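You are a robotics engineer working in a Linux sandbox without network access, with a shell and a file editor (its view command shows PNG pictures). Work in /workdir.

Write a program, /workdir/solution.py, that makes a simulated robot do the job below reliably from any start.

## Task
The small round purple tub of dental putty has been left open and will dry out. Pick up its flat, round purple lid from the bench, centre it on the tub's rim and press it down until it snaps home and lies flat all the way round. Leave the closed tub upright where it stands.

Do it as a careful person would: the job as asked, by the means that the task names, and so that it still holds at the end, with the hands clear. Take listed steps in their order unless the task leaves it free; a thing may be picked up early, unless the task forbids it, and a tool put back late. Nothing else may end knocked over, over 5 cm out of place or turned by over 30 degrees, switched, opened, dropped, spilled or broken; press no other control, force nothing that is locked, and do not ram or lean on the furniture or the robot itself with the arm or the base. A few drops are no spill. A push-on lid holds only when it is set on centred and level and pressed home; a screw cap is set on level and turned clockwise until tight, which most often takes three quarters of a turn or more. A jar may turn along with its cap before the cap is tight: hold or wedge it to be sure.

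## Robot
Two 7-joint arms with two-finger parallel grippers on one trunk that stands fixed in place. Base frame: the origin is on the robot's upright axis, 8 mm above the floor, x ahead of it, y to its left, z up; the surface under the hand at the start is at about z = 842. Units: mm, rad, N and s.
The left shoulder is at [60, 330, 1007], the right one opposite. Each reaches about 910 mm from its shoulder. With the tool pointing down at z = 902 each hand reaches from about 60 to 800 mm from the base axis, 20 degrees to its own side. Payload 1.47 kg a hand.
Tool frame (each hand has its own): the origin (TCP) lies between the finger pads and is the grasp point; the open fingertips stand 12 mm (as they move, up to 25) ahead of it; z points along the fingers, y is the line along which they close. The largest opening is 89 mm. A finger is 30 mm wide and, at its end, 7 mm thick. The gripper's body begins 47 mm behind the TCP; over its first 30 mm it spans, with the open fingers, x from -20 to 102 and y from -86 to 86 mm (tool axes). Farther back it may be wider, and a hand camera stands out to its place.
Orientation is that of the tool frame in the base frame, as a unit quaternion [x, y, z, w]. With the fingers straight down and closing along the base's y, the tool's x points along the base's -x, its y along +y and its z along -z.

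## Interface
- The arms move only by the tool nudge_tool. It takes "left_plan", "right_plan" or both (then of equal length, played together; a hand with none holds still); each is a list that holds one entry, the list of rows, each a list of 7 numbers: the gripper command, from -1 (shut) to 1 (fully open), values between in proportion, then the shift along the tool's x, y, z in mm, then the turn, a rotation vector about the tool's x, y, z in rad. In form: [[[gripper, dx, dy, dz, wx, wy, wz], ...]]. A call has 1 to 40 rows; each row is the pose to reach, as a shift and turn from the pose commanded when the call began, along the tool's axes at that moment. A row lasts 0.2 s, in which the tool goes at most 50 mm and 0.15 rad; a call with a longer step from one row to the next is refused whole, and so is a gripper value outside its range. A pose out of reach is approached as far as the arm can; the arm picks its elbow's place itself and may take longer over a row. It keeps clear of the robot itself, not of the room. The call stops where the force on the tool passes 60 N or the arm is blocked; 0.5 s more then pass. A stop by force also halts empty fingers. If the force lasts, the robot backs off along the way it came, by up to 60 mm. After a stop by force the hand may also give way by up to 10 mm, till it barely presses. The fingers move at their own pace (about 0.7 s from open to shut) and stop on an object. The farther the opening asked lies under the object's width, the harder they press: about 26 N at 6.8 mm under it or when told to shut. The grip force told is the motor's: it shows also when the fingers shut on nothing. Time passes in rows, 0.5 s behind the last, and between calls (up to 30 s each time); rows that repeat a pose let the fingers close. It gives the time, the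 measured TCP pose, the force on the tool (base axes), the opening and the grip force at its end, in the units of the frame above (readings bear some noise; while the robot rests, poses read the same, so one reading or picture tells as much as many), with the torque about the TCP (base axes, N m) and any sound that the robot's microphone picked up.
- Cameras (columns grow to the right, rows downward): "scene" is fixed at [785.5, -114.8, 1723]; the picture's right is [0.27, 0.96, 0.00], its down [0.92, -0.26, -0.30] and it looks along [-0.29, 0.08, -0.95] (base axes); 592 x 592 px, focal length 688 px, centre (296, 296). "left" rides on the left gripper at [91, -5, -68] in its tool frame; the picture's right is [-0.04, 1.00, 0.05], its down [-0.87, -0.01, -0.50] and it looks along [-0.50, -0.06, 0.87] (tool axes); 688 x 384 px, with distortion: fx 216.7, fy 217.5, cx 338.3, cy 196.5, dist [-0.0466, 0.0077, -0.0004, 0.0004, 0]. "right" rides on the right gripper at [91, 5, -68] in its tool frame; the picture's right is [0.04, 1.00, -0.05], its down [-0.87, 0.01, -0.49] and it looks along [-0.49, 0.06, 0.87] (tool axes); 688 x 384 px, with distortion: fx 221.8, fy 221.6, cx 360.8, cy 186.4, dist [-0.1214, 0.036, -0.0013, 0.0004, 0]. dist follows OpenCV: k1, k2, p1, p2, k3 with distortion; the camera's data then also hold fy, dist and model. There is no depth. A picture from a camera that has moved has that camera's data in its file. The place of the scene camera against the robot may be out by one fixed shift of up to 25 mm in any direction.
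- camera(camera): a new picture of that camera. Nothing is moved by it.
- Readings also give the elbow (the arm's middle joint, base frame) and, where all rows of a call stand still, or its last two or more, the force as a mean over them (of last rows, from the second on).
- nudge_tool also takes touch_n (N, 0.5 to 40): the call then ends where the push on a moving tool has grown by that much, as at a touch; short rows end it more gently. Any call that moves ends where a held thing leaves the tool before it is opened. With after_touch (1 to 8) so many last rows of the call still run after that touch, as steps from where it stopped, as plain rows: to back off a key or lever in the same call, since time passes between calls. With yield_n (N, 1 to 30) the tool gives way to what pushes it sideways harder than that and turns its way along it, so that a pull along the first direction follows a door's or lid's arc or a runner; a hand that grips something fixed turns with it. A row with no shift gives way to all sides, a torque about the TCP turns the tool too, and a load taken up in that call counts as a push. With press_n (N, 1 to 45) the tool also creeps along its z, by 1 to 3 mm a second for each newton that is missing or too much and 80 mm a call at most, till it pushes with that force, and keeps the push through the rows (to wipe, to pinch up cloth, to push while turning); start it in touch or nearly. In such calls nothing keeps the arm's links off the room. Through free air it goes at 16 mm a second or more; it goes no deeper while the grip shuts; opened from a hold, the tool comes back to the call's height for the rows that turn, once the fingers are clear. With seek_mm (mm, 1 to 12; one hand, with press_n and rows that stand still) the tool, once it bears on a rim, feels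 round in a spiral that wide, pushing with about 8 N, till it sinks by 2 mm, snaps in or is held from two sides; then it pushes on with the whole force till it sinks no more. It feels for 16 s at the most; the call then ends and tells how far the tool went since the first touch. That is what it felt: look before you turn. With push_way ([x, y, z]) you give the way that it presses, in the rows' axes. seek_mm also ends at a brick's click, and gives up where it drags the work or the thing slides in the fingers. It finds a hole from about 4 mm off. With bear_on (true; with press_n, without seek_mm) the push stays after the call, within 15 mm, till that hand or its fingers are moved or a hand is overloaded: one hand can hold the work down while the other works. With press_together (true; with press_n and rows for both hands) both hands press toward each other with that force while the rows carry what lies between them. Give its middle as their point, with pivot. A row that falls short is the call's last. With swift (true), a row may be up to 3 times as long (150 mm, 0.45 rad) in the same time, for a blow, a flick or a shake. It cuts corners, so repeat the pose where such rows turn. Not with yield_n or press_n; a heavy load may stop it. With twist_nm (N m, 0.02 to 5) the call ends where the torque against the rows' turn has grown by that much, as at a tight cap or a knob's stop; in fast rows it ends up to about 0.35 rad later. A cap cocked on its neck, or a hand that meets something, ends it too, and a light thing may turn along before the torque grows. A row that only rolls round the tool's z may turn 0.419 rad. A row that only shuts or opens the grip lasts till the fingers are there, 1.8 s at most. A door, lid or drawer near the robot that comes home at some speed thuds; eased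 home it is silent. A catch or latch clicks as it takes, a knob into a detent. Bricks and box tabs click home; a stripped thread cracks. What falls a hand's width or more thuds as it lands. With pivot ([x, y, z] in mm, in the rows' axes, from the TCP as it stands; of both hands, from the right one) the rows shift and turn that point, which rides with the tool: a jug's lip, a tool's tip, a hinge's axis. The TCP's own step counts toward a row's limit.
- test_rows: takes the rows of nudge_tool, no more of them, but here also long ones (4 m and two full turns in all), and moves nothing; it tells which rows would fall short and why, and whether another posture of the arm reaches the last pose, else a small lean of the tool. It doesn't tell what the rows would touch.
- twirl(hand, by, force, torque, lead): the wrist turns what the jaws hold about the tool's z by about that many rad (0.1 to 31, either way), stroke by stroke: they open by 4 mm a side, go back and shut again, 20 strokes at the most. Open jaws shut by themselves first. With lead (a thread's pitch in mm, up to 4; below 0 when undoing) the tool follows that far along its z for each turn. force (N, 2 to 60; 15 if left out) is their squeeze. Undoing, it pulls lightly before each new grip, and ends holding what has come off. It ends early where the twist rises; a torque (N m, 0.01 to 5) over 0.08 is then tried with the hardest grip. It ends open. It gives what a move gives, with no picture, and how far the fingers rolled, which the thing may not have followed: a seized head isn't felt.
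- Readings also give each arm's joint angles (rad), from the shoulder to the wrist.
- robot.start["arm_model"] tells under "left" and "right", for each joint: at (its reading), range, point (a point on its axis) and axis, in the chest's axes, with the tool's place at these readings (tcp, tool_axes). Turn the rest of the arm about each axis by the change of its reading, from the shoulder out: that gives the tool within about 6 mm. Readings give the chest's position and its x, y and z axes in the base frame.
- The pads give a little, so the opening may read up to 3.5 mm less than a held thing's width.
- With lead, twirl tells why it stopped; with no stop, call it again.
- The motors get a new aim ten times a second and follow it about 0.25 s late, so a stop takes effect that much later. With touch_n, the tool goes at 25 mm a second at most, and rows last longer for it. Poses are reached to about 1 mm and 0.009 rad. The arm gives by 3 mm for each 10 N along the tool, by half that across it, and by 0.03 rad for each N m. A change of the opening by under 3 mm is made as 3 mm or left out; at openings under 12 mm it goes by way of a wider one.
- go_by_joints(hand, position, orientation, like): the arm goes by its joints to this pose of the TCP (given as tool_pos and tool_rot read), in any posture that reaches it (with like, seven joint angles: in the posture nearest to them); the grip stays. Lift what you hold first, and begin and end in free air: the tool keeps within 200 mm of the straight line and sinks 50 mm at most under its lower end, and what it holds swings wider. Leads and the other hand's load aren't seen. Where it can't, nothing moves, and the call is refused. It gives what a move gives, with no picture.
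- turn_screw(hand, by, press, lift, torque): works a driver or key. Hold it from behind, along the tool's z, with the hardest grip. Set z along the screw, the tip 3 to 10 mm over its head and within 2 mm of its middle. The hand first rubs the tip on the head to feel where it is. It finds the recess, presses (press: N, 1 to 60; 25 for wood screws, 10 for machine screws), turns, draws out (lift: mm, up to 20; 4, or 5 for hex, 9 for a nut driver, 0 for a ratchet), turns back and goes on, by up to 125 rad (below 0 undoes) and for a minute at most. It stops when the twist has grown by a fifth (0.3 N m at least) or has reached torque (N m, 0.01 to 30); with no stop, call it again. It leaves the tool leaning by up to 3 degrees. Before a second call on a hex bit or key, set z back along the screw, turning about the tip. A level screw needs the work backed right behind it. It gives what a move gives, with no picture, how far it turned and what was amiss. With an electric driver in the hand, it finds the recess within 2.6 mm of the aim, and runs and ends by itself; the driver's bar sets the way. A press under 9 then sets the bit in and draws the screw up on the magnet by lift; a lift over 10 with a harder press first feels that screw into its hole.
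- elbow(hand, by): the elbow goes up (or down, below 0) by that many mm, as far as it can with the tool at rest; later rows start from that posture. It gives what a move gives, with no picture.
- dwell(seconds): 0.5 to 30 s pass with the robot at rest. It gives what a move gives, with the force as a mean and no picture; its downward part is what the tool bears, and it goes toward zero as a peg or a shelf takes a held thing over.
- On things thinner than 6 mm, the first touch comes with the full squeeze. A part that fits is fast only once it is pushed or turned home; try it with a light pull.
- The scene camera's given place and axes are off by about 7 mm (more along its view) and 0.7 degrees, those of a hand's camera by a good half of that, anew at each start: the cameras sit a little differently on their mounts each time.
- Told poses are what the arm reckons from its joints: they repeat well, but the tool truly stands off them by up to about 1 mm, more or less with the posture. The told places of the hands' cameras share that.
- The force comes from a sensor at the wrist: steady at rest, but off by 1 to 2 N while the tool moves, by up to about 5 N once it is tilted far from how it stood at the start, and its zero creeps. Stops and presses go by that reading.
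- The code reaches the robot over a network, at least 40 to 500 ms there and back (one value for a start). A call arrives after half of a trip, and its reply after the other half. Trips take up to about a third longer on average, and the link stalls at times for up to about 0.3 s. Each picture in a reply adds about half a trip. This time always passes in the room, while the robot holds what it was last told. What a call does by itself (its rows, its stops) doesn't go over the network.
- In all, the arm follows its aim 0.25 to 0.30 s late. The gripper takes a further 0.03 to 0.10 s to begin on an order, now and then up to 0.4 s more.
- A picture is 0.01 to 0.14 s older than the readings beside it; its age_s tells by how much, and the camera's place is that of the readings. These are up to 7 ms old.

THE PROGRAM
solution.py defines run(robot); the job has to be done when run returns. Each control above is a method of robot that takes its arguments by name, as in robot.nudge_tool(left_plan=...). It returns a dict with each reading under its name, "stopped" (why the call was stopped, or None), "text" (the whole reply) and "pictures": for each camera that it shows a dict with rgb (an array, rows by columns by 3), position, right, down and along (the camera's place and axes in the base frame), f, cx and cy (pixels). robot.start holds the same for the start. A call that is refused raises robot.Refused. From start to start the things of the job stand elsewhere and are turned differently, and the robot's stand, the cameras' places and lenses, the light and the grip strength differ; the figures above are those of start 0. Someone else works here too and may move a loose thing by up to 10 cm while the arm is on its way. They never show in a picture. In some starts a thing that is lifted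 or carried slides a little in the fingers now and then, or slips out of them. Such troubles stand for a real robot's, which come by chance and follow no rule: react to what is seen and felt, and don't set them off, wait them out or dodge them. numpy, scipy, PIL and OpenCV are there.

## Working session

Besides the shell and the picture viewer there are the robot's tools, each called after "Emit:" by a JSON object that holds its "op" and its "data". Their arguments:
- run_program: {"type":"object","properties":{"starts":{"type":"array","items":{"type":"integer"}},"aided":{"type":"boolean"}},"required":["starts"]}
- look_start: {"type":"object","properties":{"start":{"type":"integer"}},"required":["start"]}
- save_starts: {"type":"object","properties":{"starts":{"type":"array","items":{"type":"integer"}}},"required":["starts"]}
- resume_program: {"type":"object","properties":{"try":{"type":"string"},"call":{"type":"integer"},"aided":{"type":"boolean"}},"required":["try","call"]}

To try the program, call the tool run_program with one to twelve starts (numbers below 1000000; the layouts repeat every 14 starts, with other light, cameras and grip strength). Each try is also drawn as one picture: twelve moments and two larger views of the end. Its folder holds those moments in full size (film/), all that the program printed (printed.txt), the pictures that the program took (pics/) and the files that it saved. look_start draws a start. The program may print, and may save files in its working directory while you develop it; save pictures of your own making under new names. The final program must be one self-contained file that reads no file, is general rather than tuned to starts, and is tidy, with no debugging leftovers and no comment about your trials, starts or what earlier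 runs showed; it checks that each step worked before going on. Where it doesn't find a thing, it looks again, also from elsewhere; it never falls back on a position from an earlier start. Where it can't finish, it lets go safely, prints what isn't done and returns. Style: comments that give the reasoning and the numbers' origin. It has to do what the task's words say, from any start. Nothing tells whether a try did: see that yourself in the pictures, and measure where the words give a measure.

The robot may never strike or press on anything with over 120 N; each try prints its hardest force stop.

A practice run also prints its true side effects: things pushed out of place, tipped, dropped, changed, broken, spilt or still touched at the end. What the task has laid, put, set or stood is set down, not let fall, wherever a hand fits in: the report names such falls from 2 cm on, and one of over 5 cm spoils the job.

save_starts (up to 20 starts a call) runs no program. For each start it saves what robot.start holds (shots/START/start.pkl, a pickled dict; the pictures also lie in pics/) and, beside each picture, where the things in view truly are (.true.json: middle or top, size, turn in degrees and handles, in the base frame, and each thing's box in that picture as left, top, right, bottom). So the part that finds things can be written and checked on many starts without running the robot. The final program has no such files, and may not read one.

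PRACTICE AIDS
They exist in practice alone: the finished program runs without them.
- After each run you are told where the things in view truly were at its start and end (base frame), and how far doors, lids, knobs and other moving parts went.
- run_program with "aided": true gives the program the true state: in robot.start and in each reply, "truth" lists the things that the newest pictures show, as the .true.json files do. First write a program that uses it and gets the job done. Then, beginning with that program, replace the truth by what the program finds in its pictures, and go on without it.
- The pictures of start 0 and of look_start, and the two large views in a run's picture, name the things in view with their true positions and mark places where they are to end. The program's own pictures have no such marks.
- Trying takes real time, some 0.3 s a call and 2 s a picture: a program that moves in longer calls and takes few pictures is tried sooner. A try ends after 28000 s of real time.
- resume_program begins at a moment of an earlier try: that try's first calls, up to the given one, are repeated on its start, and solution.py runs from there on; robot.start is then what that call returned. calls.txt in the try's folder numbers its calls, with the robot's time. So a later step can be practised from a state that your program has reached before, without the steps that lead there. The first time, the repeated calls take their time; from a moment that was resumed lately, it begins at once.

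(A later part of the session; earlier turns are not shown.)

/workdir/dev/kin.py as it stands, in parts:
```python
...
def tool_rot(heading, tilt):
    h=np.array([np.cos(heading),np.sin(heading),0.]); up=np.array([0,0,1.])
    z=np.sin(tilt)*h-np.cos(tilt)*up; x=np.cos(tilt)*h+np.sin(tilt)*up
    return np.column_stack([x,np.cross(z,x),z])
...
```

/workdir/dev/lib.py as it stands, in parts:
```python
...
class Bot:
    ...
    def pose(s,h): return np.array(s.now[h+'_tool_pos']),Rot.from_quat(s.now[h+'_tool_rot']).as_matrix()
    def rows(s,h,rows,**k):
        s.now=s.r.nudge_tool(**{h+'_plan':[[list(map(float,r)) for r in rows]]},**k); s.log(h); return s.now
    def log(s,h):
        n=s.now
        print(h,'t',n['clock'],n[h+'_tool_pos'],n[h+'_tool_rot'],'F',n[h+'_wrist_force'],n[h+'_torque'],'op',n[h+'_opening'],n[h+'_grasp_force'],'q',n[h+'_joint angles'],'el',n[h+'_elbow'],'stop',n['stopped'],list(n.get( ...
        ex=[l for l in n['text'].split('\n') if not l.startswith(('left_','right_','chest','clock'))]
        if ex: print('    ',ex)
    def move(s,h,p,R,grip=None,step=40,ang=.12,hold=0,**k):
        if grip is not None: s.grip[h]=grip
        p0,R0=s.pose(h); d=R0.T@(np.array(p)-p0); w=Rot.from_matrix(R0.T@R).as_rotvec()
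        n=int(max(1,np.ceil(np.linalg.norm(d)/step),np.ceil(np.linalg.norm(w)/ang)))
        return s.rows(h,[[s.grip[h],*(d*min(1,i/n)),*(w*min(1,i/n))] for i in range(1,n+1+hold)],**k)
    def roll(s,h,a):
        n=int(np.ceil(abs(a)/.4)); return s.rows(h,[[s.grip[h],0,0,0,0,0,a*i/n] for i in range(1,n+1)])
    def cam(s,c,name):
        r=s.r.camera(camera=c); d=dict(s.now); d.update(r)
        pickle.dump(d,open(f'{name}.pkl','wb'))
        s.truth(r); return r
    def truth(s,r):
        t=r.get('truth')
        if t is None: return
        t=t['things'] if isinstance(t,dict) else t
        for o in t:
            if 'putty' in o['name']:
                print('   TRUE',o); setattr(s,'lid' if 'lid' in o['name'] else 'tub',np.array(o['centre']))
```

```bash
cd /workdir/runs/002_start4; ls . pics; grep -v TRUE printed.txt | cut -c1-700
```

```text
.:
a.pkl
b.pkl
c.pkl
calls.txt
film
film.png
front_0.pkl
front_54.pkl
front_70.pkl
pics
printed.txt
s.pkl
s2.pkl
side_0.pkl
side_54.pkl
side_open.pkl
solution.py

pics:
000_left.json
000_left.png
000_right.json
000_right.png
000_scene.json
000_scene.png
008_left.json
008_left.png
010_left.json
010_left.png
012_left.json
012_left.png
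015_left.json
015_left.png
017_left.json
017_left.png
019_left.json
019_left.png
024_right.json
024_right.png
027_right.json
027_right.png
028_scene.json
028_scene.png
030_right.json
030_right.png
031_scene.json
031_scene.png
right t 2.2 [401.9, -229.7, 1082.2] [1.0, -0.002, -0.001, 0.0] F [0.0, -0.2, -0.3] [0.02, 0.0, 0.0] op 88.9 0.1 q [0.817, -0.457, -0.412, 2.107, -0.178, 1.463, 0.468] el [16.2, -407.1, 1291.1] stop None []
     ["right joints allow a turn about the tool's z of: [2.793, -4.538]"]
dict_keys(['stopped', 'text', 'clock', 'left_tool_pos', 'left_tool_rot', 'left_wrist_force', 'left_torque', 'left_opening', 'left_grasp_force', 'left_joint angles', 'left_elbow', 'right_tool_pos', 'right_tool_rot', 'right_wrist_force', 'right_torque', 'right_opening', 'right_grasp_force', 'right_joint angles', 'right_elbow', "right joints allow a turn about the tool's z of", 'chest position', 'chest axes', 'truth', 'pictures'])
left t 4.5 [359.7, 156.8, 1092.2] [1.0, 0.003, 0.0, 0.001] F [0.1, 0.3, 0.3] [-0.04, 0.01, 0.0] op 88.9 0.0 q [0.482, -0.445, 0.031, 2.11, 0.016, 1.475, 0.515] el [-10.1, 365.0, 1294.0] stop None []
     ["left joints allow a turn about the tool's z of: [4.887, -3.84]"]
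right t 5.9 [400.0, -79.1, 1049.6] [1.0, -0.002, 0.001, 0.001] F [0.2, 0.1, 0.1] [-0.01, 0.01, 0.0] op 88.9 0.0 q [0.906, -0.199, -0.243, 2.011, -0.051, 1.326, 0.684] el [64.9, -344.1, 1304.1] stop None []
     ["right joints allow a turn about the tool's z of: [2.443, -3.84]"]
left t 10.5 [399.3, 199.9, 999.2] [0.456, -0.453, 0.542, 0.542] F [-0.1, -0.1, 0.0] [-0.01, -0.02, 0.01] op 88.9 0.0 q [1.26, -1.684, -1.703, 2.628, 0.035, 0.824, -1.682] el [20.9, 622.1, 967.1] stop None []
     ["left joints allow a turn about the tool's z of: [1.571, -5.585]"]
left t 12.6 [390.3, 140.7, 988.7] [0.456, -0.453, 0.541, 0.542] F [0.1, -0.2, 0.0] [0.0, 0.0, -0.02] op 88.9 0.1 q [1.382, -1.705, -1.751, 2.714, 0.014, 0.614, -1.731] el [56.9, 624.0, 958.0] stop stopped in row 4 (left hand): the arm was blocked (forearm on something outside); the commanded pose is now the measured one []
     ["left joints allow a turn about the tool's z of: [1.745, -5.585]", 'the left forearm leant on something, up to 20 N', 'stops so far: 1', 'stopped in row 4 (left hand): the arm was blocked (forearm on something outside); the commanded pose is now the measured one']
dict_keys(['stopped', 'text', 'taken', 'truth', 'pictures']) taken
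right t 14.2 [400.0, -79.9, 1049.8] [1.0, 0.002, -0.002, -0.002] F [0.0, 0.0, 0.0] [0.0, -0.01, 0.0] op 52.8 0.1 q [0.904, -0.199, -0.246, 2.009, -0.045, 1.328, 0.67] el [65.0, -343.9, 1304.0] stop None []
     ["right joints allow a turn about the tool's z of: [2.443, -3.84]", 'stops so far: 1']
right t 15.8 [399.8, -79.8, 1050.0] [1.0, -0.003, 0.002, 0.003] F [-0.2, -0.2, 0.0] [0.02, -0.03, 0.01] op 0.0 20.4 q [0.904, -0.199, -0.239, 2.009, -0.056, 1.328, 0.688] el [65.0, -343.9, 1304.0] stop None []
     ["right joints allow a turn about the tool's z of: [2.443, -3.84]", 'stops so far: 1']
right t 19.4 [400.1, -40.5, 1050.0] [0.708, -0.707, -0.001, 0.002] F [0.2, -0.2, -0.1] [0.03, 0.02, 0.0] op 0.0 20.8 q [0.782, -0.11, -0.073, 1.922, -0.007, 1.332, 2.281] el [76.7, -319.0, 1304.0] stop None []
     ["right joints allow a turn about the tool's z of: [0.698, -5.411]", 'stops so far: 1']
right t 21.0 [400.6, -39.8, 1049.9] [0.708, -0.707, 0.001, 0.001] F [0.1, 0.0, 0.0] [-0.01, 0.02, 0.0] op 53.2 0.1 q [0.782, -0.108, -0.072, 1.922, -0.009, 1.328, 2.281] el [77.1, -317.9, 1304.0] stop None []
     ["right joints allow a turn about the tool's z of: [0.698, -5.411]", 'stops so far: 1']
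right t 22.6 [399.7, -39.6, 1050.2] [0.708, -0.706, -0.002, -0.003] F [0.0, 0.0, -0.1] [0.0, 0.01, 0.0] op 71.1 0.0 q [0.782, -0.117, -0.072, 1.932, -0.003, 1.319, 2.279] el [75.0, -319.9, 1304.0] stop None []
     ["right joints allow a turn about the tool's z of: [0.698, -5.411]", 'stops so far: 1']
left t 27.2 [349.6, 300.0, 1100.4] [1.0, 0.002, 0.001, 0.002] F [0.3, 0.0, 0.6] [0.01, 0.04, -0.01] op 88.9 0.1 q [0.323, -0.635, -0.148, 2.211, -0.086, 1.559, 0.208] el [-63.0, 379.1, 1274.1] stop None []
     ["left joints allow a turn about the tool's z of: [4.712, -4.538]", 'stops so far: 1']
right t 29.9 [479.5, -60.3, 1000.5] [0.909, -0.286, 0.289, 0.093] F [-0.1, 0.3, -0.2] [-0.04, -0.02, -0.02] op 88.9 0.1 q [0.812, 0.0, 0.002, 2.053, -0.696, 1.105, 1.752] el [96.0, -292.0, 1300.2] stop None []
     ["right joints allow a turn about the tool's z of: [1.222, -4.712]", 'stops so far: 1']
right t 31.8 [680.5, -40.8, 979.8] [0.909, -0.289, 0.287, 0.091] F [0.1, 0.1, 0.5] [0.02, 0.04, -0.01] op 88.9 0.1 q [0.693, 0.585, -0.134, 1.344, -0.572, 1.054, 1.452] el [222.2, -203.8, 1223.0] stop None []
     ["right joints allow a turn about the tool's z of: [2.269, -4.712]", 'stops so far: 1']
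right t 33.0 [731.4, -86.8, 940.1] [0.911, -0.287, 0.284, 0.088] F [-0.2, 0.1, 0.5] [0.01, 0.01, 0.0] op 88.9 0.1 q [0.583, 0.688, -0.147, 1.3, -0.552, 0.932, 1.375] el [253.0, -211.9, 1200.0] stop None []
     ["right joints allow a turn about the tool's z of: [2.269, -4.538]", 'stops so far: 1']
right t 34.5 [761.0, -107.8, 899.0] [0.909, -0.285, 0.289, 0.091] F [0.0, -0.1, 0.0] [0.01, 0.01, -0.01] op 88.9 0.1 q [0.538, 0.799, -0.162, 1.241, -0.555, 0.86, 1.365] el [276.0, -211.0, 1174.1] stop None []
     ["right joints allow a turn about the tool's z of: [2.269, -4.538]", 'stops so far: 1']
```

View /workdir/runs/002_start4/film.png

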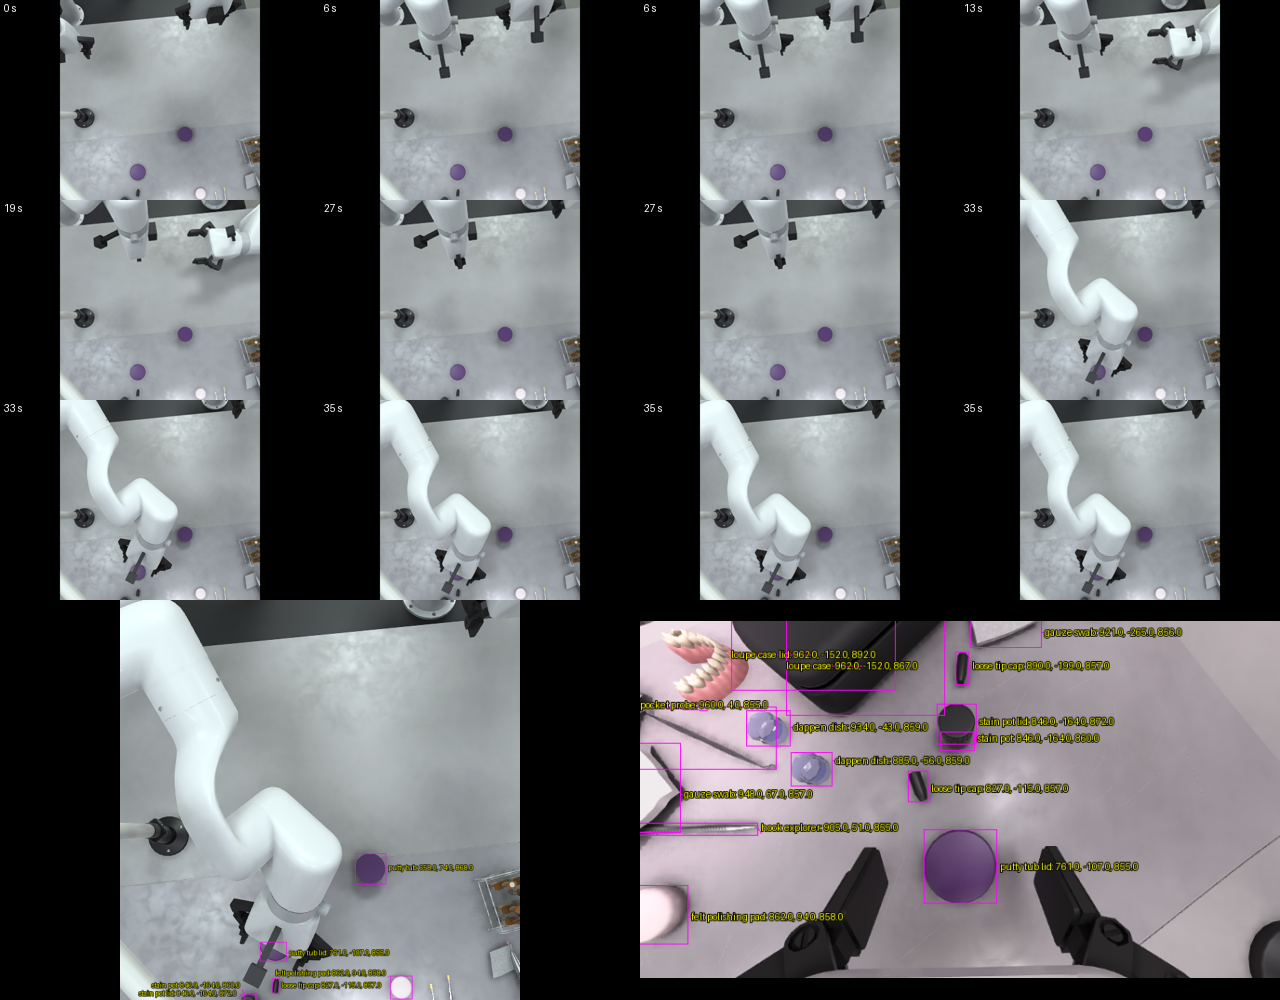

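```bash
cd /workdir; cat > dev/vis.py <<'E'
import numpy as np, cv2, pickle
from scipy.spatial.transform import Rotation as Rot
def project(p,P):
    d=np.asarray(P,float)-p['position']; z=d@p['along']; x=d@p['right']/z; y=d@p['down']/z
    if 'dist' in p:
        k1,k2,p1,p2,k3=p['dist']; r=x*x+y*y; s=1+k1*r+k2*r*r+k3*r**3
        x,y=x*s+2*p1*x*y+p2*(r+2*x*x), y*s+p1*(r+2*y*y)+2*p2*x*y
    return np.stack([p['cx']+p['f']*x,p['cy']+p.get('fy',p['f'])*y],-1)
E
python3 - <<'E'
import sys;sys.path.insert(0,'dev')
from vis import *
from PIL import Image
out=[]
for n in ['side_open','side_54','side_0','front_70','front_54','front_0']:
    d=pickle.load(open(f'runs/002_start4/{n}.pkl','rb')); p=d['pictures']['left']
    t=np.array(d['right_tool_pos']);R=Rot.from_quat(d['right_tool_rot']).as_matrix()
    c=np.round(project(p,t-R[:,2]*10)).astype(int); S=6;H=48
    im=cv2.resize(p['rgb'][c[1]-H:c[1]+H,c[0]-H:c[0]+H],None,fx=S,fy=S,interpolation=cv2.INTER_CUBIC)
    im=(255*(im/255.)**.6).astype(np.uint8)
    o=d['right_opening']/2
    for sy in(-1,1):
      for x in(-15,0,15):
        for z in(0,10,20,25):
            u=(project(p,t+R@[x,sy*o,z])-c+H)*S
            cv2.circle(im,tuple(u.astype(int)),2,(255,0,0) if sy<0 else (0,255,0),-1)
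    out.append(im)
Image.fromarray(np.vstack([np.hstack(out[:3]),np.hstack(out[3:])])).save('dev/f.png')
for s in range(14):
    d=pickle.load(open(f'shots/{s}/start.pkl','rb'))
    for h in ['left','right']:
        p=d['pictures'][h];t=np.array(d[h+'_tool_pos']);R=Rot.from_quat(d[h+'_tool_rot']).as_matrix()
        print(s,h,np.round(R.T@(p['position']-t)),np.round(R.T@p['along'],2),p['f'],p['cx'],p['cy'],p['dist'],p['model'],p['rgb'].shape,d[h+'_tool_rot'],d[h+'_joint angles'])
E
```

```text
0 left [ 91.  -6. -67.] [-0.5  -0.06  0.87] 216.7 338.3 196.5 [-0.0466  0.0077 -0.0004  0.0004  0.    ] radial (384, 688, 3) [0.0, 1.0, 0.001, 0.001] [0.901, -0.333, -0.244, 1.923, -0.08, 1.543, -2.47]
0 right [ 90.   5. -67.] [-0.49  0.06  0.87] 221.8 360.8 186.4 [-0.1214  0.036  -0.0013  0.0004  0.    ] radial (384, 688, 3) [0.0, 1.0, 0.001, 0.0] [1.178, -0.59, -0.459, 1.979, -0.25, 1.698, -2.388]
1 left [ 96.   4. -67.] [-0.47  0.03  0.88] 213.8 353.9 187.4 [-0.122   0.0297  0.0004  0.      0.    ] radial (384, 688, 3) [0.001, 1.0, 0.0, 0.0] [1.559, -0.56, -0.902, 2.03, -0.429, 1.491, -2.368]
1 right [ 89.   6. -62.] [-0.47 -0.03  0.88] 239.1 346.9 181.5 [-0.1143  0.0247 -0.001   0.0005  0.    ] radial (384, 688, 3) [0.0, 1.0, 0.0, 0.0] [0.787, -0.237, -0.126, 1.756, -0.03, 1.62, -2.478]
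2 left [ 85.  -3. -62.] [-0.58  0.04  0.82] 217.0 346.5 197.4 [-0.1125  0.0244  0.0003  0.0011  0.    ] radial (384, 688, 3) [0.002, 1.0, 0.001, 0.0] [0.695, -0.365, -0.293, 2.117, -0.106, 1.377, -2.705]
2 right [ 92.   3. -65.] [-0.52 -0.06  0.85] 246.3 323.4 199.2 [-0.1209  0.0486  0.0009 -0.0011  0.    ] radial (384, 688, 3) [0.001, 1.0, 0.0, 0.0] [1.052, -0.473, -0.386, 2.023, -0.173, 1.562, -2.433]
3 left [ 94.   2. -64.] [-0.56 -0.06  0.82] 207.7 328.8 195.3 [-0.1061  0.0278  0.0017  0.0005  0.    ] radial (384, 688, 3) [0.0, 1.0, 0.0, 0.0] [1.157, -0.59, -0.471, 2.131, -0.257, 1.548, -2.379]
3 right [ 87.   3. -61.] [-0.54  0.03  0.84] 235.9 350.8 188.3 [-0.089   0.0135 -0.0007  0.0014  0.    ] radial (384, 688, 3) [0.001, 1.0, 0.0, 0.0] [1.131, -0.525, -0.44, 2.023, -0.215, 1.6, -2.403]
4 left [ 87.  -0. -61.] [-0.44 -0.05  0.9 ] 193.4 332.6 187.2 [-0.059   0.0155  0.0005 -0.002   0.    ] radial (384, 688, 3) [-0.001, 1.0, -0.001, 0.0] [1.133, -0.51, -0.452, 2.105, -0.215, 1.503, -2.395]
4 right [ 88.   3. -67.] [-0.5   0.02  0.87] 213.9 350.3 194.8 [-0.0478  0.0107  0.0013  0.0003  0.    ] radial (384, 688, 3) [0.0, 1.0, 0.0, 0.0] [1.562, -0.784, -0.841, 2.073, -0.557, 1.641, -2.293]
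5 left [ 84.   3. -62.] [-0.54  0.02  0.84] 212.8 341.0 191.0 [-1.049e-01  3.240e-02  1.000e-04 -3.000e-04  0.000e+00] radial (384, 688, 3) [0.0, 1.0, 0.0, 0.0] [1.103, -0.459, -0.419, 2.023, -0.182, 1.545, -2.412]
5 right [ 84.  -4. -62.] [-0.46 -0.04  0.89] 221.8 347.2 192.2 [-0.0994  0.0371  0.0001  0.0003  0.    ] radial (384, 688, 3) [0.001, 1.0, 0.0, 0.0] [1.176, -0.553, -0.463, 1.983, -0.237, 1.662, -2.388]
6 left [ 93.  -2. -65.] [-0.44 -0.05  0.9 ] 254.9 360.2 196.8 [-0.0749  0.0058 -0.0003  0.0011  0.    ] radial (384, 688, 3) [0.0, 1.0, 0.0, 0.0] [-0.663, -0.23, -0.12, 1.763, -0.028, 1.607, 2.36]
6 right [ 85.  -2. -63.] [-0.54  0.03  0.84] 212.6 339.2 193.2 [-0.1035  0.0178  0.0008 -0.0012  0.    ] radial (384, 688, 3) [0.0, 1.0, 0.0, 0.0] [1.021, -0.471, -0.365, 2.059, -0.164, 1.527, -2.44]
7 left [ 87.  -2. -65.] [-0.49 -0.04  0.87] 194.3 364.6 200.5 [-0.0702  0.0139 -0.0003  0.0008  0.    ] radial (384, 688, 3) [-0.001, 1.0, -0.003, -0.002] [1.602, -0.724, -0.88, 2.037, -0.527, 1.609, -2.299]
7 right [ 91.  -3. -62.] [-0.57 -0.06  0.82] 216.5 334.6 196.2 [-0.0828  0.0127 -0.001   0.0016  0.    ] radial (384, 688, 3) [0.001, 1.0, 0.0, 0.0] [1.014, -0.4, -0.344, 1.957, -0.133, 1.564, -2.443]
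8 left [ 83.  -3. -61.] [-0.57 -0.02  0.82] 234.2 332.6 200.7 [-0.1117  0.0432  0.0014  0.0021  0.    ] radial (384, 688, 3) [0.0, 1.0, 0.0, 0.0] [1.597, -0.723, -0.873, 2.035, -0.532, 1.614, -2.299]
8 right [ 95.   1. -66.] [-0.47 -0.06  0.88] 182.0 347.8 193.3 [-0.085   0.0164 -0.0002 -0.0007  0.    ] radial (384, 688, 3) [0.0, 1.0, 0.001, 0.0] [0.88, -0.262, -0.216, 1.724, -0.056, 1.672, -2.477]
9 left [ 90.   2. -64.] [-0.57 -0.05  0.82] 225.9 345.0 184.0 [-0.106   0.0362 -0.0002 -0.0008  0.    ] radial (384, 688, 3) [-0.001, 1.0, 0.0, 0.0] [0.864, -0.295, -0.201, 2.002, -0.059, 1.428, -2.461]
9 right [ 85.   5. -65.] [-0.52  0.03  0.85] 245.2 353.9 202.6 [-0.0911  0.0488  0.0006 -0.0004  0.    ] radial (384, 688, 3) [0.0, 1.0, 0.0, 0.0] [1.011, -0.426, -0.347, 2.021, -0.141, 1.524, -2.443]
10 left [ 88.  -4. -62.] [-0.49 -0.03  0.87] 210.1 355.3 188.1 [-0.1177  0.0291  0.0007 -0.0006  0.    ] radial (384, 688, 3) [0.0, 1.0, 0.0, 0.0] [1.105, -0.48, -0.412, 1.892, -0.187, 1.691, -2.429]
10 right [ 84.  -3. -63.] [-0.52 -0.04  0.86] 267.6 335.6 195.3 [-0.0921  0.0081 -0.0005 -0.0006  0.    ] radial (384, 688, 3) [0.002, 1.0, 0.001, 0.0] [1.141, -0.578, -0.452, 2.075, -0.241, 1.595, -2.391]
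11 left [ 85.   5. -62.] [-0.45  0.    0.89] 226.4 330.7 186.9 [-0.0925  0.0103  0.0006 -0.0015  0.    ] radial (384, 688, 3) [0.0, 1.0, 0.0, -0.001] [-0.426, 0.134, -0.311, 1.688, 0.042, 1.326, 2.398]
11 right [ 91.   3. -65.] [-0.56  0.05  0.82] 212.6 364.6 197.5 [-0.0501  0.0236 -0.0024 -0.0004  0.    ] radial (384, 688, 3) [0.001, 1.0, 0.0, 0.001] [1.171, -0.517, -0.456, 1.941, -0.222, 1.67, -2.393]
12 left [ 88.   1. -66.] [-0.53 -0.06  0.85] 206.3 344.6 194.5 [-0.0459  0.0252 -0.001   0.002   0.    ] radial (384, 688, 3) [0.0, 1.0, 0.0, 0.0] [-0.44, 0.185, -0.264, 1.321, 0.047, 1.642, 2.445]
12 right [ 86.   6. -66.] [-0.49  0.07  0.87] 196.5 328.4 203.5 [-0.0567  0.0148 -0.0012 -0.0023  0.    ] radial (384, 688, 3) [-0.001, 1.0, 0.002, 0.0] [1.555, -0.75, -0.834, 2.037, -0.531, 1.649, -2.314]
13 left [ 84.   3. -63.] [-0.57 -0.01  0.82] 220.0 344.7 188.3 [-0.0652  0.0085 -0.0008 -0.0009  0.    ] radial (384, 688, 3) [0.0, 1.0, 0.0, 0.0] [0.922, -0.412, -0.283, 2.039, -0.112, 1.501, -2.471]
13 right [ 88.   4. -63.] [-0.51 -0.05  0.86] 254.3 331.5 200.8 [-0.0568  0.0013  0.0002 -0.0013  0.    ] radial (384, 688, 3) [0.002, 1.0, -0.001, 0.001] [1.173, -0.527, -0.454, 1.916, -0.227, 1.705, -2.395]
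```

View /workdir/dev/f.png

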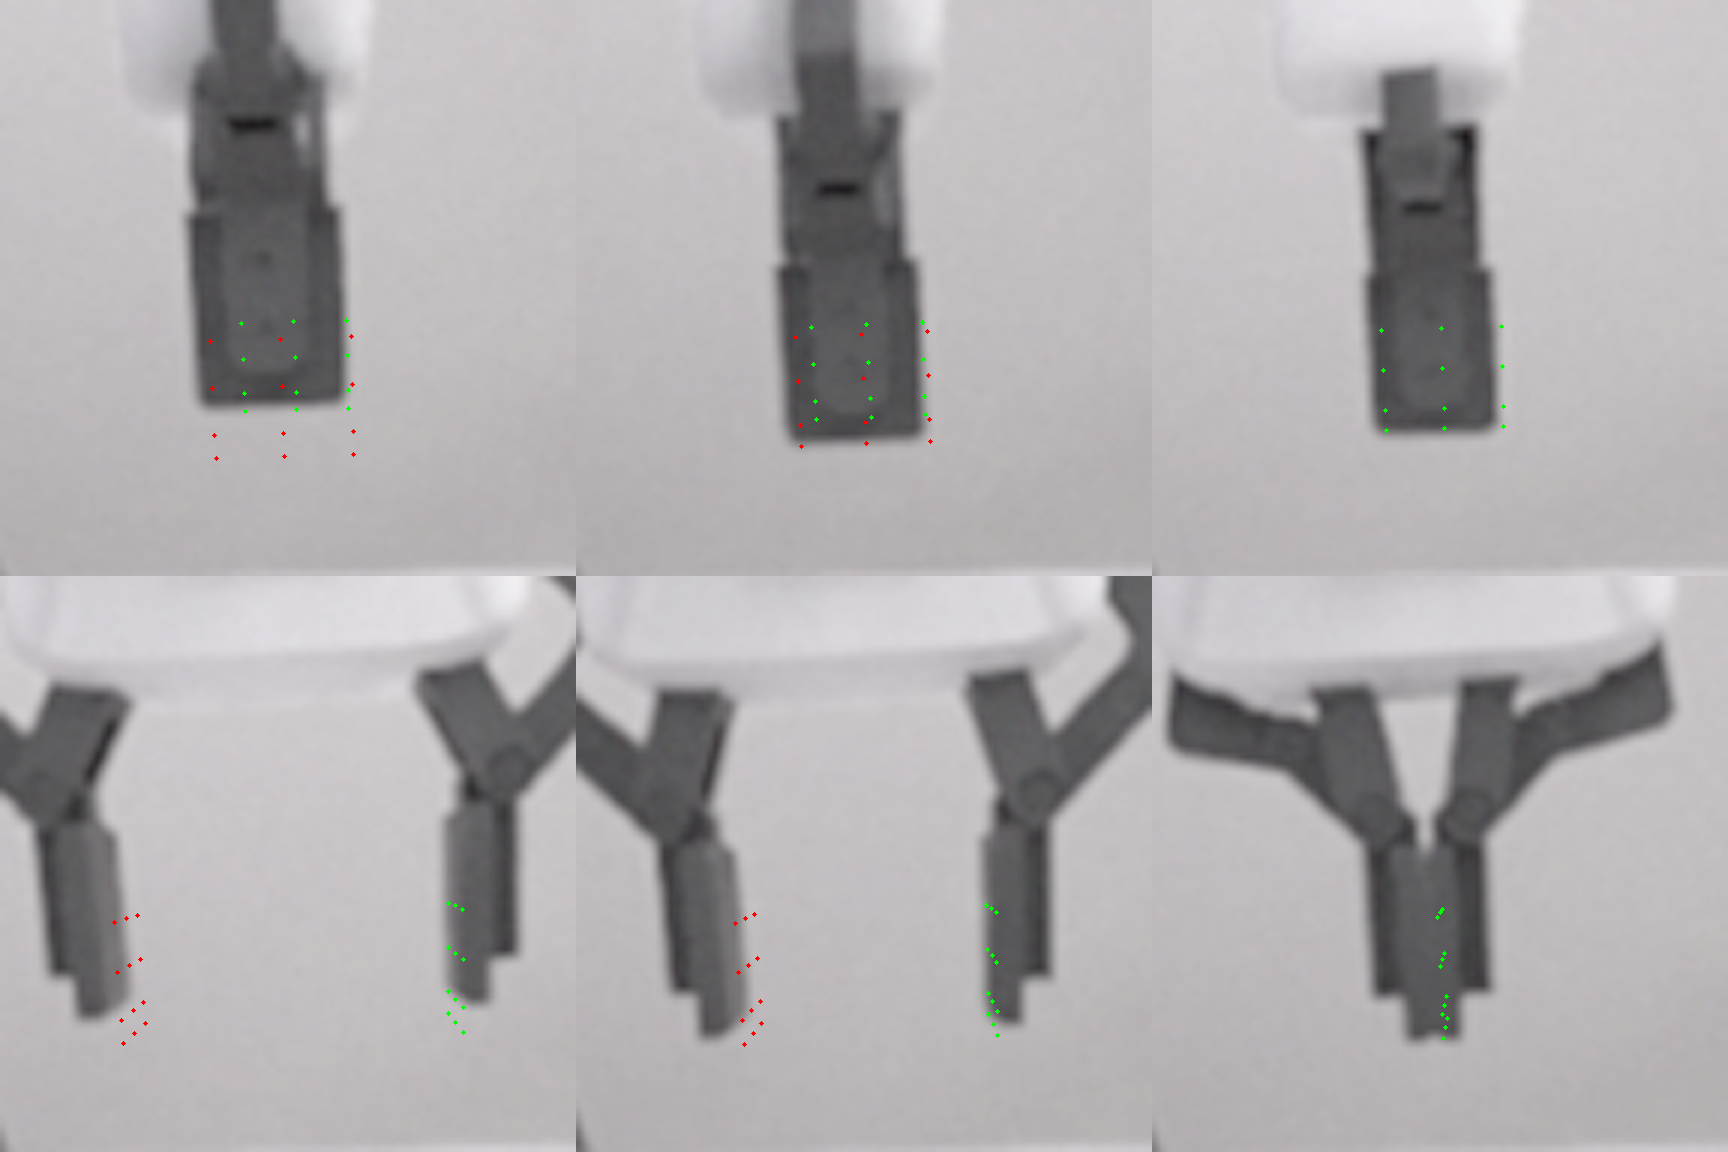

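View /workdir/runs/002_start4/pics/010_left.png

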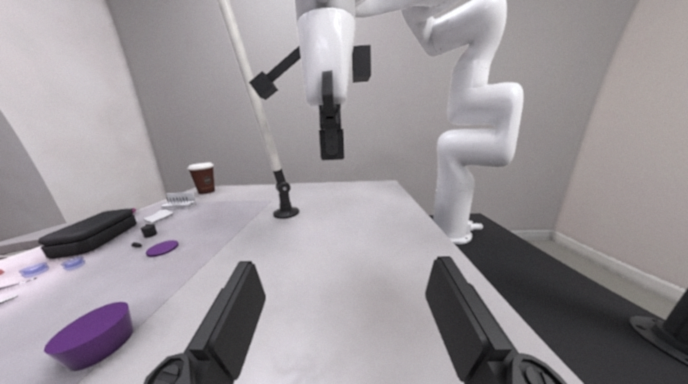

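```bash
cd /workdir; sed -i "s/if not l.startswith(('left_','right_','chest','clock'))/if not l.startswith(('left_','right_','chest','clock','right joints','left joints','stops so'))/; s/,'q',n\[h+'_joint angles'\],'el',n\[h+'_elbow'\],'stop',n\['stopped'\],list(n.get('pictures',{})))/,'stop',n['stopped'])/; s/print('   TRUE',o);/print('   TRUE',o['name'],o['centre'],o['tilt'],o['yaw'],o['foot_top_z']);/" dev/lib.py
cat >> dev/lib.py <<'E'
def tip(o): return 12+np.sqrt(55**2-(35.5-(89-o)/2)**2)-42
def corner(o): return np.array([-15,0,tip(o)])
def g(o): return o/44.5-1
UP=np.array([0,0,1.])
E
cat > dev/e2.py <<'E'
def run(robot):
    b=Bot(robot); b.truth(robot.start); h='right'
    b.roll(h,np.pi)
    hd=np.radians(-35); T=np.radians(40)
    R=tool_rot(hd,T); fw=np.array([np.cos(hd),np.sin(hd),0])
    b.move(h,[480,-60,1000],R,grip=1)
    b.move(h,[680,-40,980],R); b.cam(h,'a')
    lid=b.lid; z0=lid[2]-3
    b.move(h,lid+UP*40-R@corner(54)-1.5*fw,R,grip=g(66)); b.cam(h,'b')
    b.move(h,lid+UP*8-R@corner(54)-1.5*fw,R); b.cam(h,'c')
    b.move(h,lid-UP*12-R@corner(54)-1.5*fw,R,step=1.5,touch_n=3)
    p,Rm=b.pose(h); print('corner z',(p+Rm@corner(b.now[h+'_opening']))[2],z0)
    b.now=robot.dwell(seconds=.5); b.log(h)
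    zb=(p+Rm@corner(b.now[h+'_opening']))[2]
    b.cam(h,'d')
    tgt=np.r_[lid[:2],zb+1.0]-R@corner(53)-1.5*fw
    b.move(h,tgt,R,hold=1); print('err',b.pose(h)[0]-tgt)
    b.rows(h,[[g(45),0,0,0,0,0,0]]*4); b.grip[h]=g(45); b.cam(h,'e')
    b.move(h,tgt+UP*42,R,step=15); b.cam(h,'f')
    hd=np.radians(0); R=tool_rot(hd,T); fw=np.array([np.cos(hd),np.sin(hd),0]); tub=b.tub
    at=np.r_[tub[:2],zb+1]-R@corner(53)-1.5*fw
    b.move(h,at+UP*42-70*fw,R); b.cam(h,'g')
    b.move(h,at+UP*42-35*fw,R); b.cam(h,'h')
    b.move(h,at+UP*42,R); b.cam(h,'i')
    b.move(h,at+UP*22,R,step=1,touch_n=3); b.cam(h,'j')
    b.rows(h,[[g(45),0,0,0,0,0,0]]*6,press_n=6,push_way=list(R.T@-UP)); b.cam(h,'j2')
    b.rows(h,[[g(66),0,0,0,0,0,0]]*3); b.grip[h]=g(66); b.cam(h,'k')
    b.move(h,at+UP*60,R); b.cam(h,'l')
    b.rows(h,[[-1,0,0,0,0,0,0]]*3); b.grip[h]=-1
    at=np.r_[tub[:2],zb]-R@corner(0)
    b.move(h,at+UP*48,R)
    b.move(h,at+UP*28,R,step=1,touch_n=3); b.cam(h,'m')
    for i in range(8):
        b.rows(h,[[-1,*(R.T@-UP*1.5),0,0,0]]*3)
        if b.now[h+'_wrist_force'][2]>44: break
    b.cam(h,'n')
    b.move(h,at+UP*60,R);b.rows(h,[[1,0,0,0,0,0,0]]*3); b.grip[h]=1; b.cam(h,'o')
    b.move(h,at+UP*30-90*fw+UP*30,R); b.move(h,at+UP*20-90*fw,R); b.cam(h,'p')
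E
cat dev/kin.py dev/lib.py dev/e2.py > solution.py
```

```text
(no output)
```

Emit:
{"op": "run_program", "data": {"starts": [4], "aided": true}}

```text
start 4: the program ran to its end; ended at 55 s after 49 calls; force stops 0; side effects: none; picture: runs/003_start4/film.png
truly, at the start (base frame, mm): putty tub middle [658.0, 74.0, 868.0], turned -44.0 degrees; end lamp lower arm middle [577.0, -253.0, 1130.0], turned to 0.0 degrees (shut -30.0, open 30.0); end lamp swivel middle [545.0, -273.0, 898.0], turned to 0.0 degrees (shut -70.0, open 70.0); syringe screw plunger middle [719.0, 278.0, 946.0], turned to 0.0 degrees (shut 0.0, open 360.0); syringe screw plunger middle [716.0, 312.0, 946.0], turned to 0.0 degrees (shut 0.0, open 360.0); dentine syringe middle [719.0, 278.0, 893.0], turned 103.0 degrees; syringe screw plunger middle [735.0, 313.0, 946.0], turned to 0.0 degrees (shut 0.0, open 360.0); dentine syringe middle [716.0, 312.0, 893.0], turned 99.0 degrees; end lamp upper arm middle [733.0, -153.0, 1353.0], turned to 0.0 degrees (shut -35.0, open 35.0); putty tub lid middle [761.0, -107.0, 855.0], turned 75.0 degrees; syringe screw plunger middle [758.0, 282.0, 946.0], turned to 0.0 degrees (shut 0.0, open 360.0); syringe cap middle [719.0, 278.0, 864.0], turned 103.0 degrees
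truly, at the end (base frame, mm): putty tub middle [657.0, 74.0, 868.0], turned -44.0 degrees; putty tub lid middle [657.0, 74.0, 889.0], turned 110.0 degrees; syringe screw plunger middle [719.0, 278.0, 946.0], turned to 0.0 degrees (shut 0.0, open 360.0); dentine syringe middle [719.0, 278.0, 893.0], turned 103.0 degrees; syringe cap middle [719.0, 278.0, 864.0], turned 103.0 degrees; syringe screw plunger middle [716.0, 312.0, 946.0], turned to 0.0 degrees (shut 0.0, open 360.0); syringe screw plunger middle [758.0, 282.0, 946.0], turned to 0.0 degrees (shut 0.0, open 360.0); dentine syringe middle [716.0, 312.0, 893.0], turned 99.0 degrees; dentine syringe middle [758.0, 282.0, 893.0], turned 101.0 degrees; dentine syringe rack middle [746.0, 298.0, 885.0], turned 96.0 degrees; syringe cap middle [716.0, 312.0, 864.0], turned 99.0 degrees; syringe cap middle [758.0, 282.0, 864.0], turned 101.0 degrees; syringe screw plunger middle [735.0, 313.0, 946.0], turned to 0.0 degrees (shut 0.0, open 360.0); dentine syringe middle [735.0, 313.0, 893.0], turned 86.0 degrees; syringe screw plunger middle [777.0, 283.0, 946.0], turned to 0.0 degrees (shut 0.0, open 360.0); dentine syringe middle [777.0, 283.0, 893.0], turned 88.0 degrees
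truly, parts that move: end lamp lower arm turns from -30 (shut) to 30 (open) degrees: 0 at the start, 0 to 0 on the way, 0 at the end; end lamp swivel turns from -70 (shut) to 70 (open) degrees: 0 at the start, 0 to 0 on the way, 0 at the end; syringe screw plunger turns from 0 (shut) to 360 (open) degrees: 0 at the start, 0 to 0 on the way, 0 at the end; syringe screw plunger turns from 0 (shut) to 360 (open) degrees: 0 at the start, 0 to 0 on the way, 0 at the end; syringe screw plunger turns from 0 (shut) to 360 (open) degrees: 0 at the start, 0 to 0 on the way, 0 at the end; end lamp upper arm turns from -35 (shut) to 35 (open) degrees: 0 at the start, 0 to 0 on the way, 0 at the end; syringe screw plunger turns from 0 (shut) to 360 (open) degrees: 0 at the start, 0 to 0 on the way, 0 at the end; loupe case lid turns from 0 (shut) to 105 (open) degrees: -0 at the start, -0 to -0 on the way, -0 at the end
's line, as far along as the tool got
     ["stopped in row 13 (right hand): the force on the tool changed by as much as was asked; the commanded pose now lies on the row's line, as far along as the tool got"]
   TRUE putty tub [658.0, 74.0, 868.0] 0 -44.0 [852.0, 885.0]
   TRUE putty tub lid [658.0, 74.0, 889.0] 0 110.0 [886.0, 892.0]
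right t 41.4 [654.1, 74.7, 920.5] [0.941, 0.001, 0.34, 0.001] F [0.4, 0.3, 2.6] [-0.03, 0.02, -0.03] op 0.0 21.9 stop None
right t 42.6 [653.9, 74.6, 920.5] [0.94, 0.0, 0.34, 0.001] F [-0.3, -0.5, 4.9] [-0.03, 0.03, -0.02] op 0.0 22.1 stop None
right t 43.9 [654.1, 74.7, 920.4] [0.94, 0.001, 0.341, 0.0] F [-0.5, -0.7, 5.8] [-0.05, 0.03, -0.03] op 0.0 22.3 stop None
right t 45.1 [654.0, 74.7, 920.4] [0.94, -0.001, 0.342, 0.0] F [-0.2, -1.2, 7.8] [-0.03, -0.01, -0.01] op 0.0 22.2 stop None
right t 46.4 [654.0, 74.7, 920.3] [0.939, -0.001, 0.343, 0.0] F [-0.4, -1.5, 8.8] [-0.04, 0.0, -0.01] op 0.0 21.8 stop None
right t 47.6 [654.1, 74.7, 920.3] [0.939, -0.001, 0.344, 0.0] F [-1.1, -2.2, 10.6] [-0.06, -0.02, -0.01] op 0.0 21.6 stop None
right t 48.9 [654.2, 74.8, 920.2] [0.939, -0.001, 0.344, 0.0] F [-1.4, -2.6, 11.9] [-0.07, 0.03, -0.01] op 0.0 22.3 stop None
right t 50.1 [654.2, 74.7, 920.2] [0.939, -0.001, 0.344, -0.002] F [-1.4, -1.9, 13.8] [-0.06, 0.02, -0.01] op 0.0 22.1 stop None
   TRUE putty tub [658.0, 74.0, 868.0] 0 -44.0 [852.0, 885.0]
   TRUE putty tub lid [659.0, 75.0, 889.0] 0 110.0 [886.0, 892.0]
right t 51.1 [652.9, 73.9, 929.1] [0.941, 0.001, 0.339, 0.001] F [0.2, 0.1, 0.0] [0.0, 0.03, -0.01] op 0.0 22.4 stop None
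right t 53.0 [653.1, 73.6, 929.5] [0.941, 0.001, 0.339, 0.002] F [0.3, -0.1, -0.3] [0.02, 0.02, 0.0] op 88.9 0.1 stop None
   TRUE putty tub [657.0, 74.0, 868.0] 0 -44.0 [852.0, 884.0]
   TRUE putty tub lid [657.0, 74.0, 889.0] 0 110.0 [886.0, 892.0]
right t 54.4 [572.2, 73.3, 940.2] [0.94, 0.001, 0.34, 0.0] F [0.0, -0.2, 0.1] [0.02, 0.01, 0.01] op 88.9 0.1 stop None
     ['right hand out of reach, approached as far as the arm can: row 3 (row 3: the arm would meet the other arm; short by 9.0 mm and 0.0 rad)']
right t 55.2 [572.1, 73.8, 937.1] [0.941, 0.001, 0.34, 0.001] F [0.1, -0.1, -0.3] [0.02, -0.01, 0.01] op 88.9 0.0 stop None
     ['right hand out of reach, approached as far as the arm can: row 1 (row 1: the arm would meet the other arm; short by 37.0 mm and 0.0 rad)']
   TRUE putty tub [657.0, 74.0, 868.0] 0 -44.0 [852.0, 884.0]
   TRUE putty tub lid [657.0, 74.0, 889.0] 0 110.0 [886.0, 892.0]
```

```bash
cd /workdir/runs/003_start4; cat printed.txt | cut -c1-330
```

```text
   TRUE putty tub [658.0, 74.0, 868.0] 0 -44.0 [852.0, 884.0]
   TRUE putty tub lid [761.0, -107.0, 855.0] 0 75.0 [852.0, 858.0]
right t 2.4 [401.7, -230.1, 1082.3] [1.0, -0.001, -0.001, 0.0] F [0.1, -0.2, -0.2] [0.02, 0.02, 0.0] op 88.9 0.1 stop None
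right t 4.7 [480.2, -59.0, 1000.4] [0.895, -0.283, 0.329, 0.101] F [0.3, -0.4, -0.2] [0.03, 0.01, 0.02] op 88.9 0.1 stop None
right t 7.3 [679.4, -40.8, 979.4] [0.896, -0.283, 0.325, 0.104] F [0.0, 0.0, -0.2] [0.0, -0.01, 0.0] op 88.9 0.0 stop None
   TRUE putty tub [658.0, 74.0, 868.0] 0 -44.0 [852.0, 884.0]
   TRUE putty tub lid [761.0, -107.0, 855.0] 0 75.0 [852.0, 858.0]
right t 8.9 [758.1, -104.9, 921.2] [0.896, -0.283, 0.325, 0.103] F [0.3, -0.6, -0.2] [0.04, 0.02, 0.03] op 66.1 0.0 stop None
   TRUE putty tub [658.0, 74.0, 868.0] 0 -44.0 [852.0, 884.0]
   TRUE putty tub lid [761.0, -107.0, 855.0] 0 75.0 [852.0, 858.0]
right t 10.1 [757.1, -104.1, 889.3] [0.897, -0.282, 0.325, 0.103] F [0.0, -0.4, -0.6] [0.02, -0.03, 0.03] op 66.1 0.1 stop None
   TRUE putty tub [658.0, 74.0, 868.0] 0 -44.0 [852.0, 884.0]
   TRUE putty tub lid [761.0, -107.0, 855.0] 0 75.0 [852.0, 858.0]
right t 13.0 [757.5, -103.5, 877.5] [0.896, -0.283, 0.326, 0.103] F [0.5, -0.1, 0.6] [0.02, 0.07, 0.0] op 66.1 0.1 stop stopped in row 11 (right hand): the force on the tool changed by as much as was asked; the commanded pose now lies on the row's line, as far along as the tool got
     ["stopped in row 11 (right hand): the force on the tool changed by as much as was asked; the commanded pose now lies on the row's line, as far along as the tool got"]
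corner z 852.9483761944126 852.0
right t 14.1 [757.5, -103.5, 877.5] [0.896, -0.283, 0.326, 0.103] F [0.3, -0.2, 0.4] [0.03, 0.06, 0.01] op 66.1 0.1 stop None
   TRUE putty tub [658.0, 74.0, 868.0] 0 -44.0 [852.0, 884.0]
   TRUE putty tub lid [761.0, -107.0, 855.0] 0 75.0 [852.0, 858.0]
right t 16.1 [757.2, -104.7, 879.5] [0.896, -0.283, 0.326, 0.103] F [-0.1, -0.2, 0.2] [0.03, 0.01, 0.02] op 66.1 0.0 stop None
err [-0.33 -0.13 -1.05]
right t 17.7 [757.2, -104.7, 879.6] [0.896, -0.283, 0.326, 0.103] F [0.1, -0.3, 0.2] [0.04, 0.01, 0.02] op 53.6 27.7 stop None
   TRUE putty tub [658.0, 74.0, 868.0] 0 -44.0 [852.0, 884.0]
   TRUE putty tub lid [761.0, -107.0, 856.0] 0 75.0 [852.0, 859.0]
right t 19.2 [757.7, -104.7, 922.9] [0.896, -0.283, 0.326, 0.103] F [0.0, -0.2, -0.5] [-0.01, -0.03, 0.0] op 53.6 27.3 stop None
   TRUE putty tub [658.0, 74.0, 868.0] 0 -44.0 [852.0, 884.0]
   TRUE putty tub lid [761.0, -107.0, 899.0] 0 75.0 [896.0, 902.0]
right t 21.4 [582.6, 71.7, 921.5] [0.939, 0.003, 0.344, -0.001] F [0.5, -0.4, 0.0] [0.04, 0.05, 0.03] op 53.6 27.7 stop None
   TRUE putty tub [658.0, 74.0, 868.0] 0 -44.0 [852.0, 884.0]
   TRUE putty tub lid [587.0, 72.0, 898.0] 0 110.0 [894.0, 901.0]
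right t 23.2 [618.7, 75.3, 922.5] [0.94, -0.001, 0.34, -0.001] F [0.3, 0.1, -0.2] [-0.01, 0.03, -0.01] op 53.6 27.6 stop None
   TRUE putty tub [658.0, 74.0, 868.0] 0 -44.0 [852.0, 884.0]
   TRUE putty tub lid [623.0, 75.0, 898.0] 0 110.0 [895.0, 902.0]
right t 24.4 [653.4, 73.9, 922.6] [0.939, 0.001, 0.345, 0.003] F [0.2, 0.0, -0.1] [-0.01, 0.01, -0.01] op 53.6 27.6 stop None
   TRUE putty tub [658.0, 74.0, 868.0] 0 -44.0 [852.0, 884.0]
   TRUE putty tub lid [658.0, 73.0, 899.0] 0 110.0 [896.0, 902.0]
right t 28.1 [654.1, 74.3, 913.2] [0.94, 0.0, 0.341, -0.001] F [0.4, 0.1, 0.6] [-0.02, 0.01, -0.01] op 53.6 27.1 stop stopped in row 15 (right hand): the force on the tool changed by as much as was asked; the commanded pose now lies on the row's line, as far along as the tool got
     ["stopped in row 15 (right hand): the force on the tool changed by as much as was asked; the commanded pose now lies on the row's line, as far along as the tool got"]
   TRUE putty tub [658.0, 74.0, 868.0] 0 -44.0 [852.0, 885.0]
   TRUE putty tub lid [658.0, 74.0, 889.0] 0 110.0 [886.0, 892.0]
right t 30.1 [654.2, 74.7, 913.1] [0.939, 0.0, 0.344, -0.001] F [0.3, -0.8, 5.7] [-0.09, 0.06, 0.0] op 53.6 27.6 stop None
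   TRUE putty tub [658.0, 74.0, 868.0] 0 -44.0 [852.0, 885.0]
   TRUE putty tub lid [658.0, 74.0, 889.0] 0 110.0 [886.0, 892.0]
right t 32.9 [654.8, 74.6, 912.1] [0.939, -0.001, 0.344, 0.0] F [0.3, -0.1, -0.1] [0.01, 0.03, 0.01] op 66.5 0.0 stop None
   TRUE putty tub [658.0, 74.0, 868.0] 0 -44.0 [852.0, 884.0]
   TRUE putty tub lid [658.0, 74.0, 889.0] 0 110.0 [886.0, 892.0]
right t 34.1 [653.2, 72.9, 935.9] [0.941, 0.0, 0.34, -0.002] F [0.1, 0.0, 0.2] [0.0, 0.04, -0.01] op 66.5 0.1 stop None
   TRUE putty tub [658.0, 74.0, 868.0] 0 -44.0 [852.0, 884.0]
   TRUE putty tub lid [658.0, 74.0, 889.0] 0 110.0 [886.0, 892.0]
right t 35.9 [653.1, 73.1, 935.9] [0.941, 0.0, 0.34, -0.002] F [0.0, 0.0, 0.2] [0.0, 0.03, 0.0] op 0.0 22.3 stop None
right t 36.8 [654.4, 74.0, 929.7] [0.939, 0.001, 0.344, 0.002] F [0.0, -0.1, 0.0] [0.02, 0.0, 0.01] op 0.0 23.0 stop None
right t 39.9 [654.0, 74.6, 920.6] [0.941, 0.001, 0.339, 0.002] F [-0.1, 0.0, 1.2] [0.0, 0.05, -0.01] op 0.0 21.9 stop stopped in row 13 (right hand): the force on the tool changed by as much as was asked; the commanded pose now lies on the row's line, as far along as the tool got
     ["stopped in row 13 (right hand): the force on the tool changed by as much as was asked; the commanded pose now lies on the row's line, as far along as the tool got"]
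   TRUE putty tub [658.0, 74.0, 868.0] 0 -44.0 [852.0, 885.0]
   TRUE putty tub lid [658.0, 74.0, 889.0] 0 110.0 [886.0, 892.0]
right t 41.4 [654.1, 74.7, 920.5] [0.941, 0.001, 0.34, 0.001] F [0.4, 0.3, 2.6] [-0.03, 0.02, -0.03] op 0.0 21.9 stop None
right t 42.6 [653.9, 74.6, 920.5] [0.94, 0.0, 0.34, 0.001] F [-0.3, -0.5, 4.9] [-0.03, 0.03, -0.02] op 0.0 22.1 stop None
right t 43.9 [654.1, 74.7, 920.4] [0.94, 0.001, 0.341, 0.0] F [-0.5, -0.7, 5.8] [-0.05, 0.03, -0.03] op 0.0 22.3 stop None
right t 45.1 [654.0, 74.7, 920.4] [0.94, -0.001, 0.342, 0.0] F [-0.2, -1.2, 7.8] [-0.03, -0.01, -0.01] op 0.0 22.2 stop None
right t 46.4 [654.0, 74.7, 920.3] [0.939, -0.001, 0.343, 0.0] F [-0.4, -1.5, 8.8] [-0.04, 0.0, -0.01] op 0.0 21.8 stop None
right t 47.6 [654.1, 74.7, 920.3] [0.939, -0.001, 0.344, 0.0] F [-1.1, -2.2, 10.6] [-0.06, -0.02, -0.01] op 0.0 21.6 stop None
right t 48.9 [654.2, 74.8, 920.2] [0.939, -0.001, 0.344, 0.0] F [-1.4, -2.6, 11.9] [-0.07, 0.03, -0.01] op 0.0 22.3 stop None
right t 50.1 [654.2, 74.7, 920.2] [0.939, -0.001, 0.344, -0.002] F [-1.4, -1.9, 13.8] [-0.06, 0.02, -0.01] op 0.0 22.1 stop None
   TRUE putty tub [658.0, 74.0, 868.0] 0 -44.0 [852.0, 885.0]
   TRUE putty tub lid [659.0, 75.0, 889.0] 0 110.0 [886.0, 892.0]
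right t 51.1 [652.9, 73.9, 929.1] [0.941, 0.001, 0.339, 0.001] F [0.2, 0.1, 0.0] [0.0, 0.03, -0.01] op 0.0 22.4 stop None
right t 53.0 [653.1, 73.6, 929.5] [0.941, 0.001, 0.339, 0.002] F [0.3, -0.1, -0.3] [0.02, 0.02, 0.0] op 88.9 0.1 stop None
   TRUE putty tub [657.0, 74.0, 868.0] 0 -44.0 [852.0, 884.0]
   TRUE putty tub lid [657.0, 74.0, 889.0] 0 110.0 [886.0, 892.0]
right t 54.4 [572.2, 73.3, 940.2] [0.94, 0.001, 0.34, 0.0] F [0.0, -0.2, 0.1] [0.02, 0.01, 0.01] op 88.9 0.1 stop None
     ['right hand out of reach, approached as far as the arm can: row 3 (row 3: the arm would meet the other arm; short by 9.0 mm and 0.0 rad)']
right t 55.2 [572.1, 73.8, 937.1] [0.941, 0.001, 0.34, 0.001] F [0.1, -0.1, -0.3] [0.02, -0.01, 0.01] op 88.9 0.0 stop None
     ['right hand out of reach, approached as far as the arm can: row 1 (row 1: the arm would meet the other arm; short by 37.0 mm and 0.0 rad)']
   TRUE putty tub [657.0, 74.0, 868.0] 0 -44.0 [852.0, 884.0]
   TRUE putty tub lid [657.0, 74.0, 889.0] 0 110.0 [886.0, 892.0]
```

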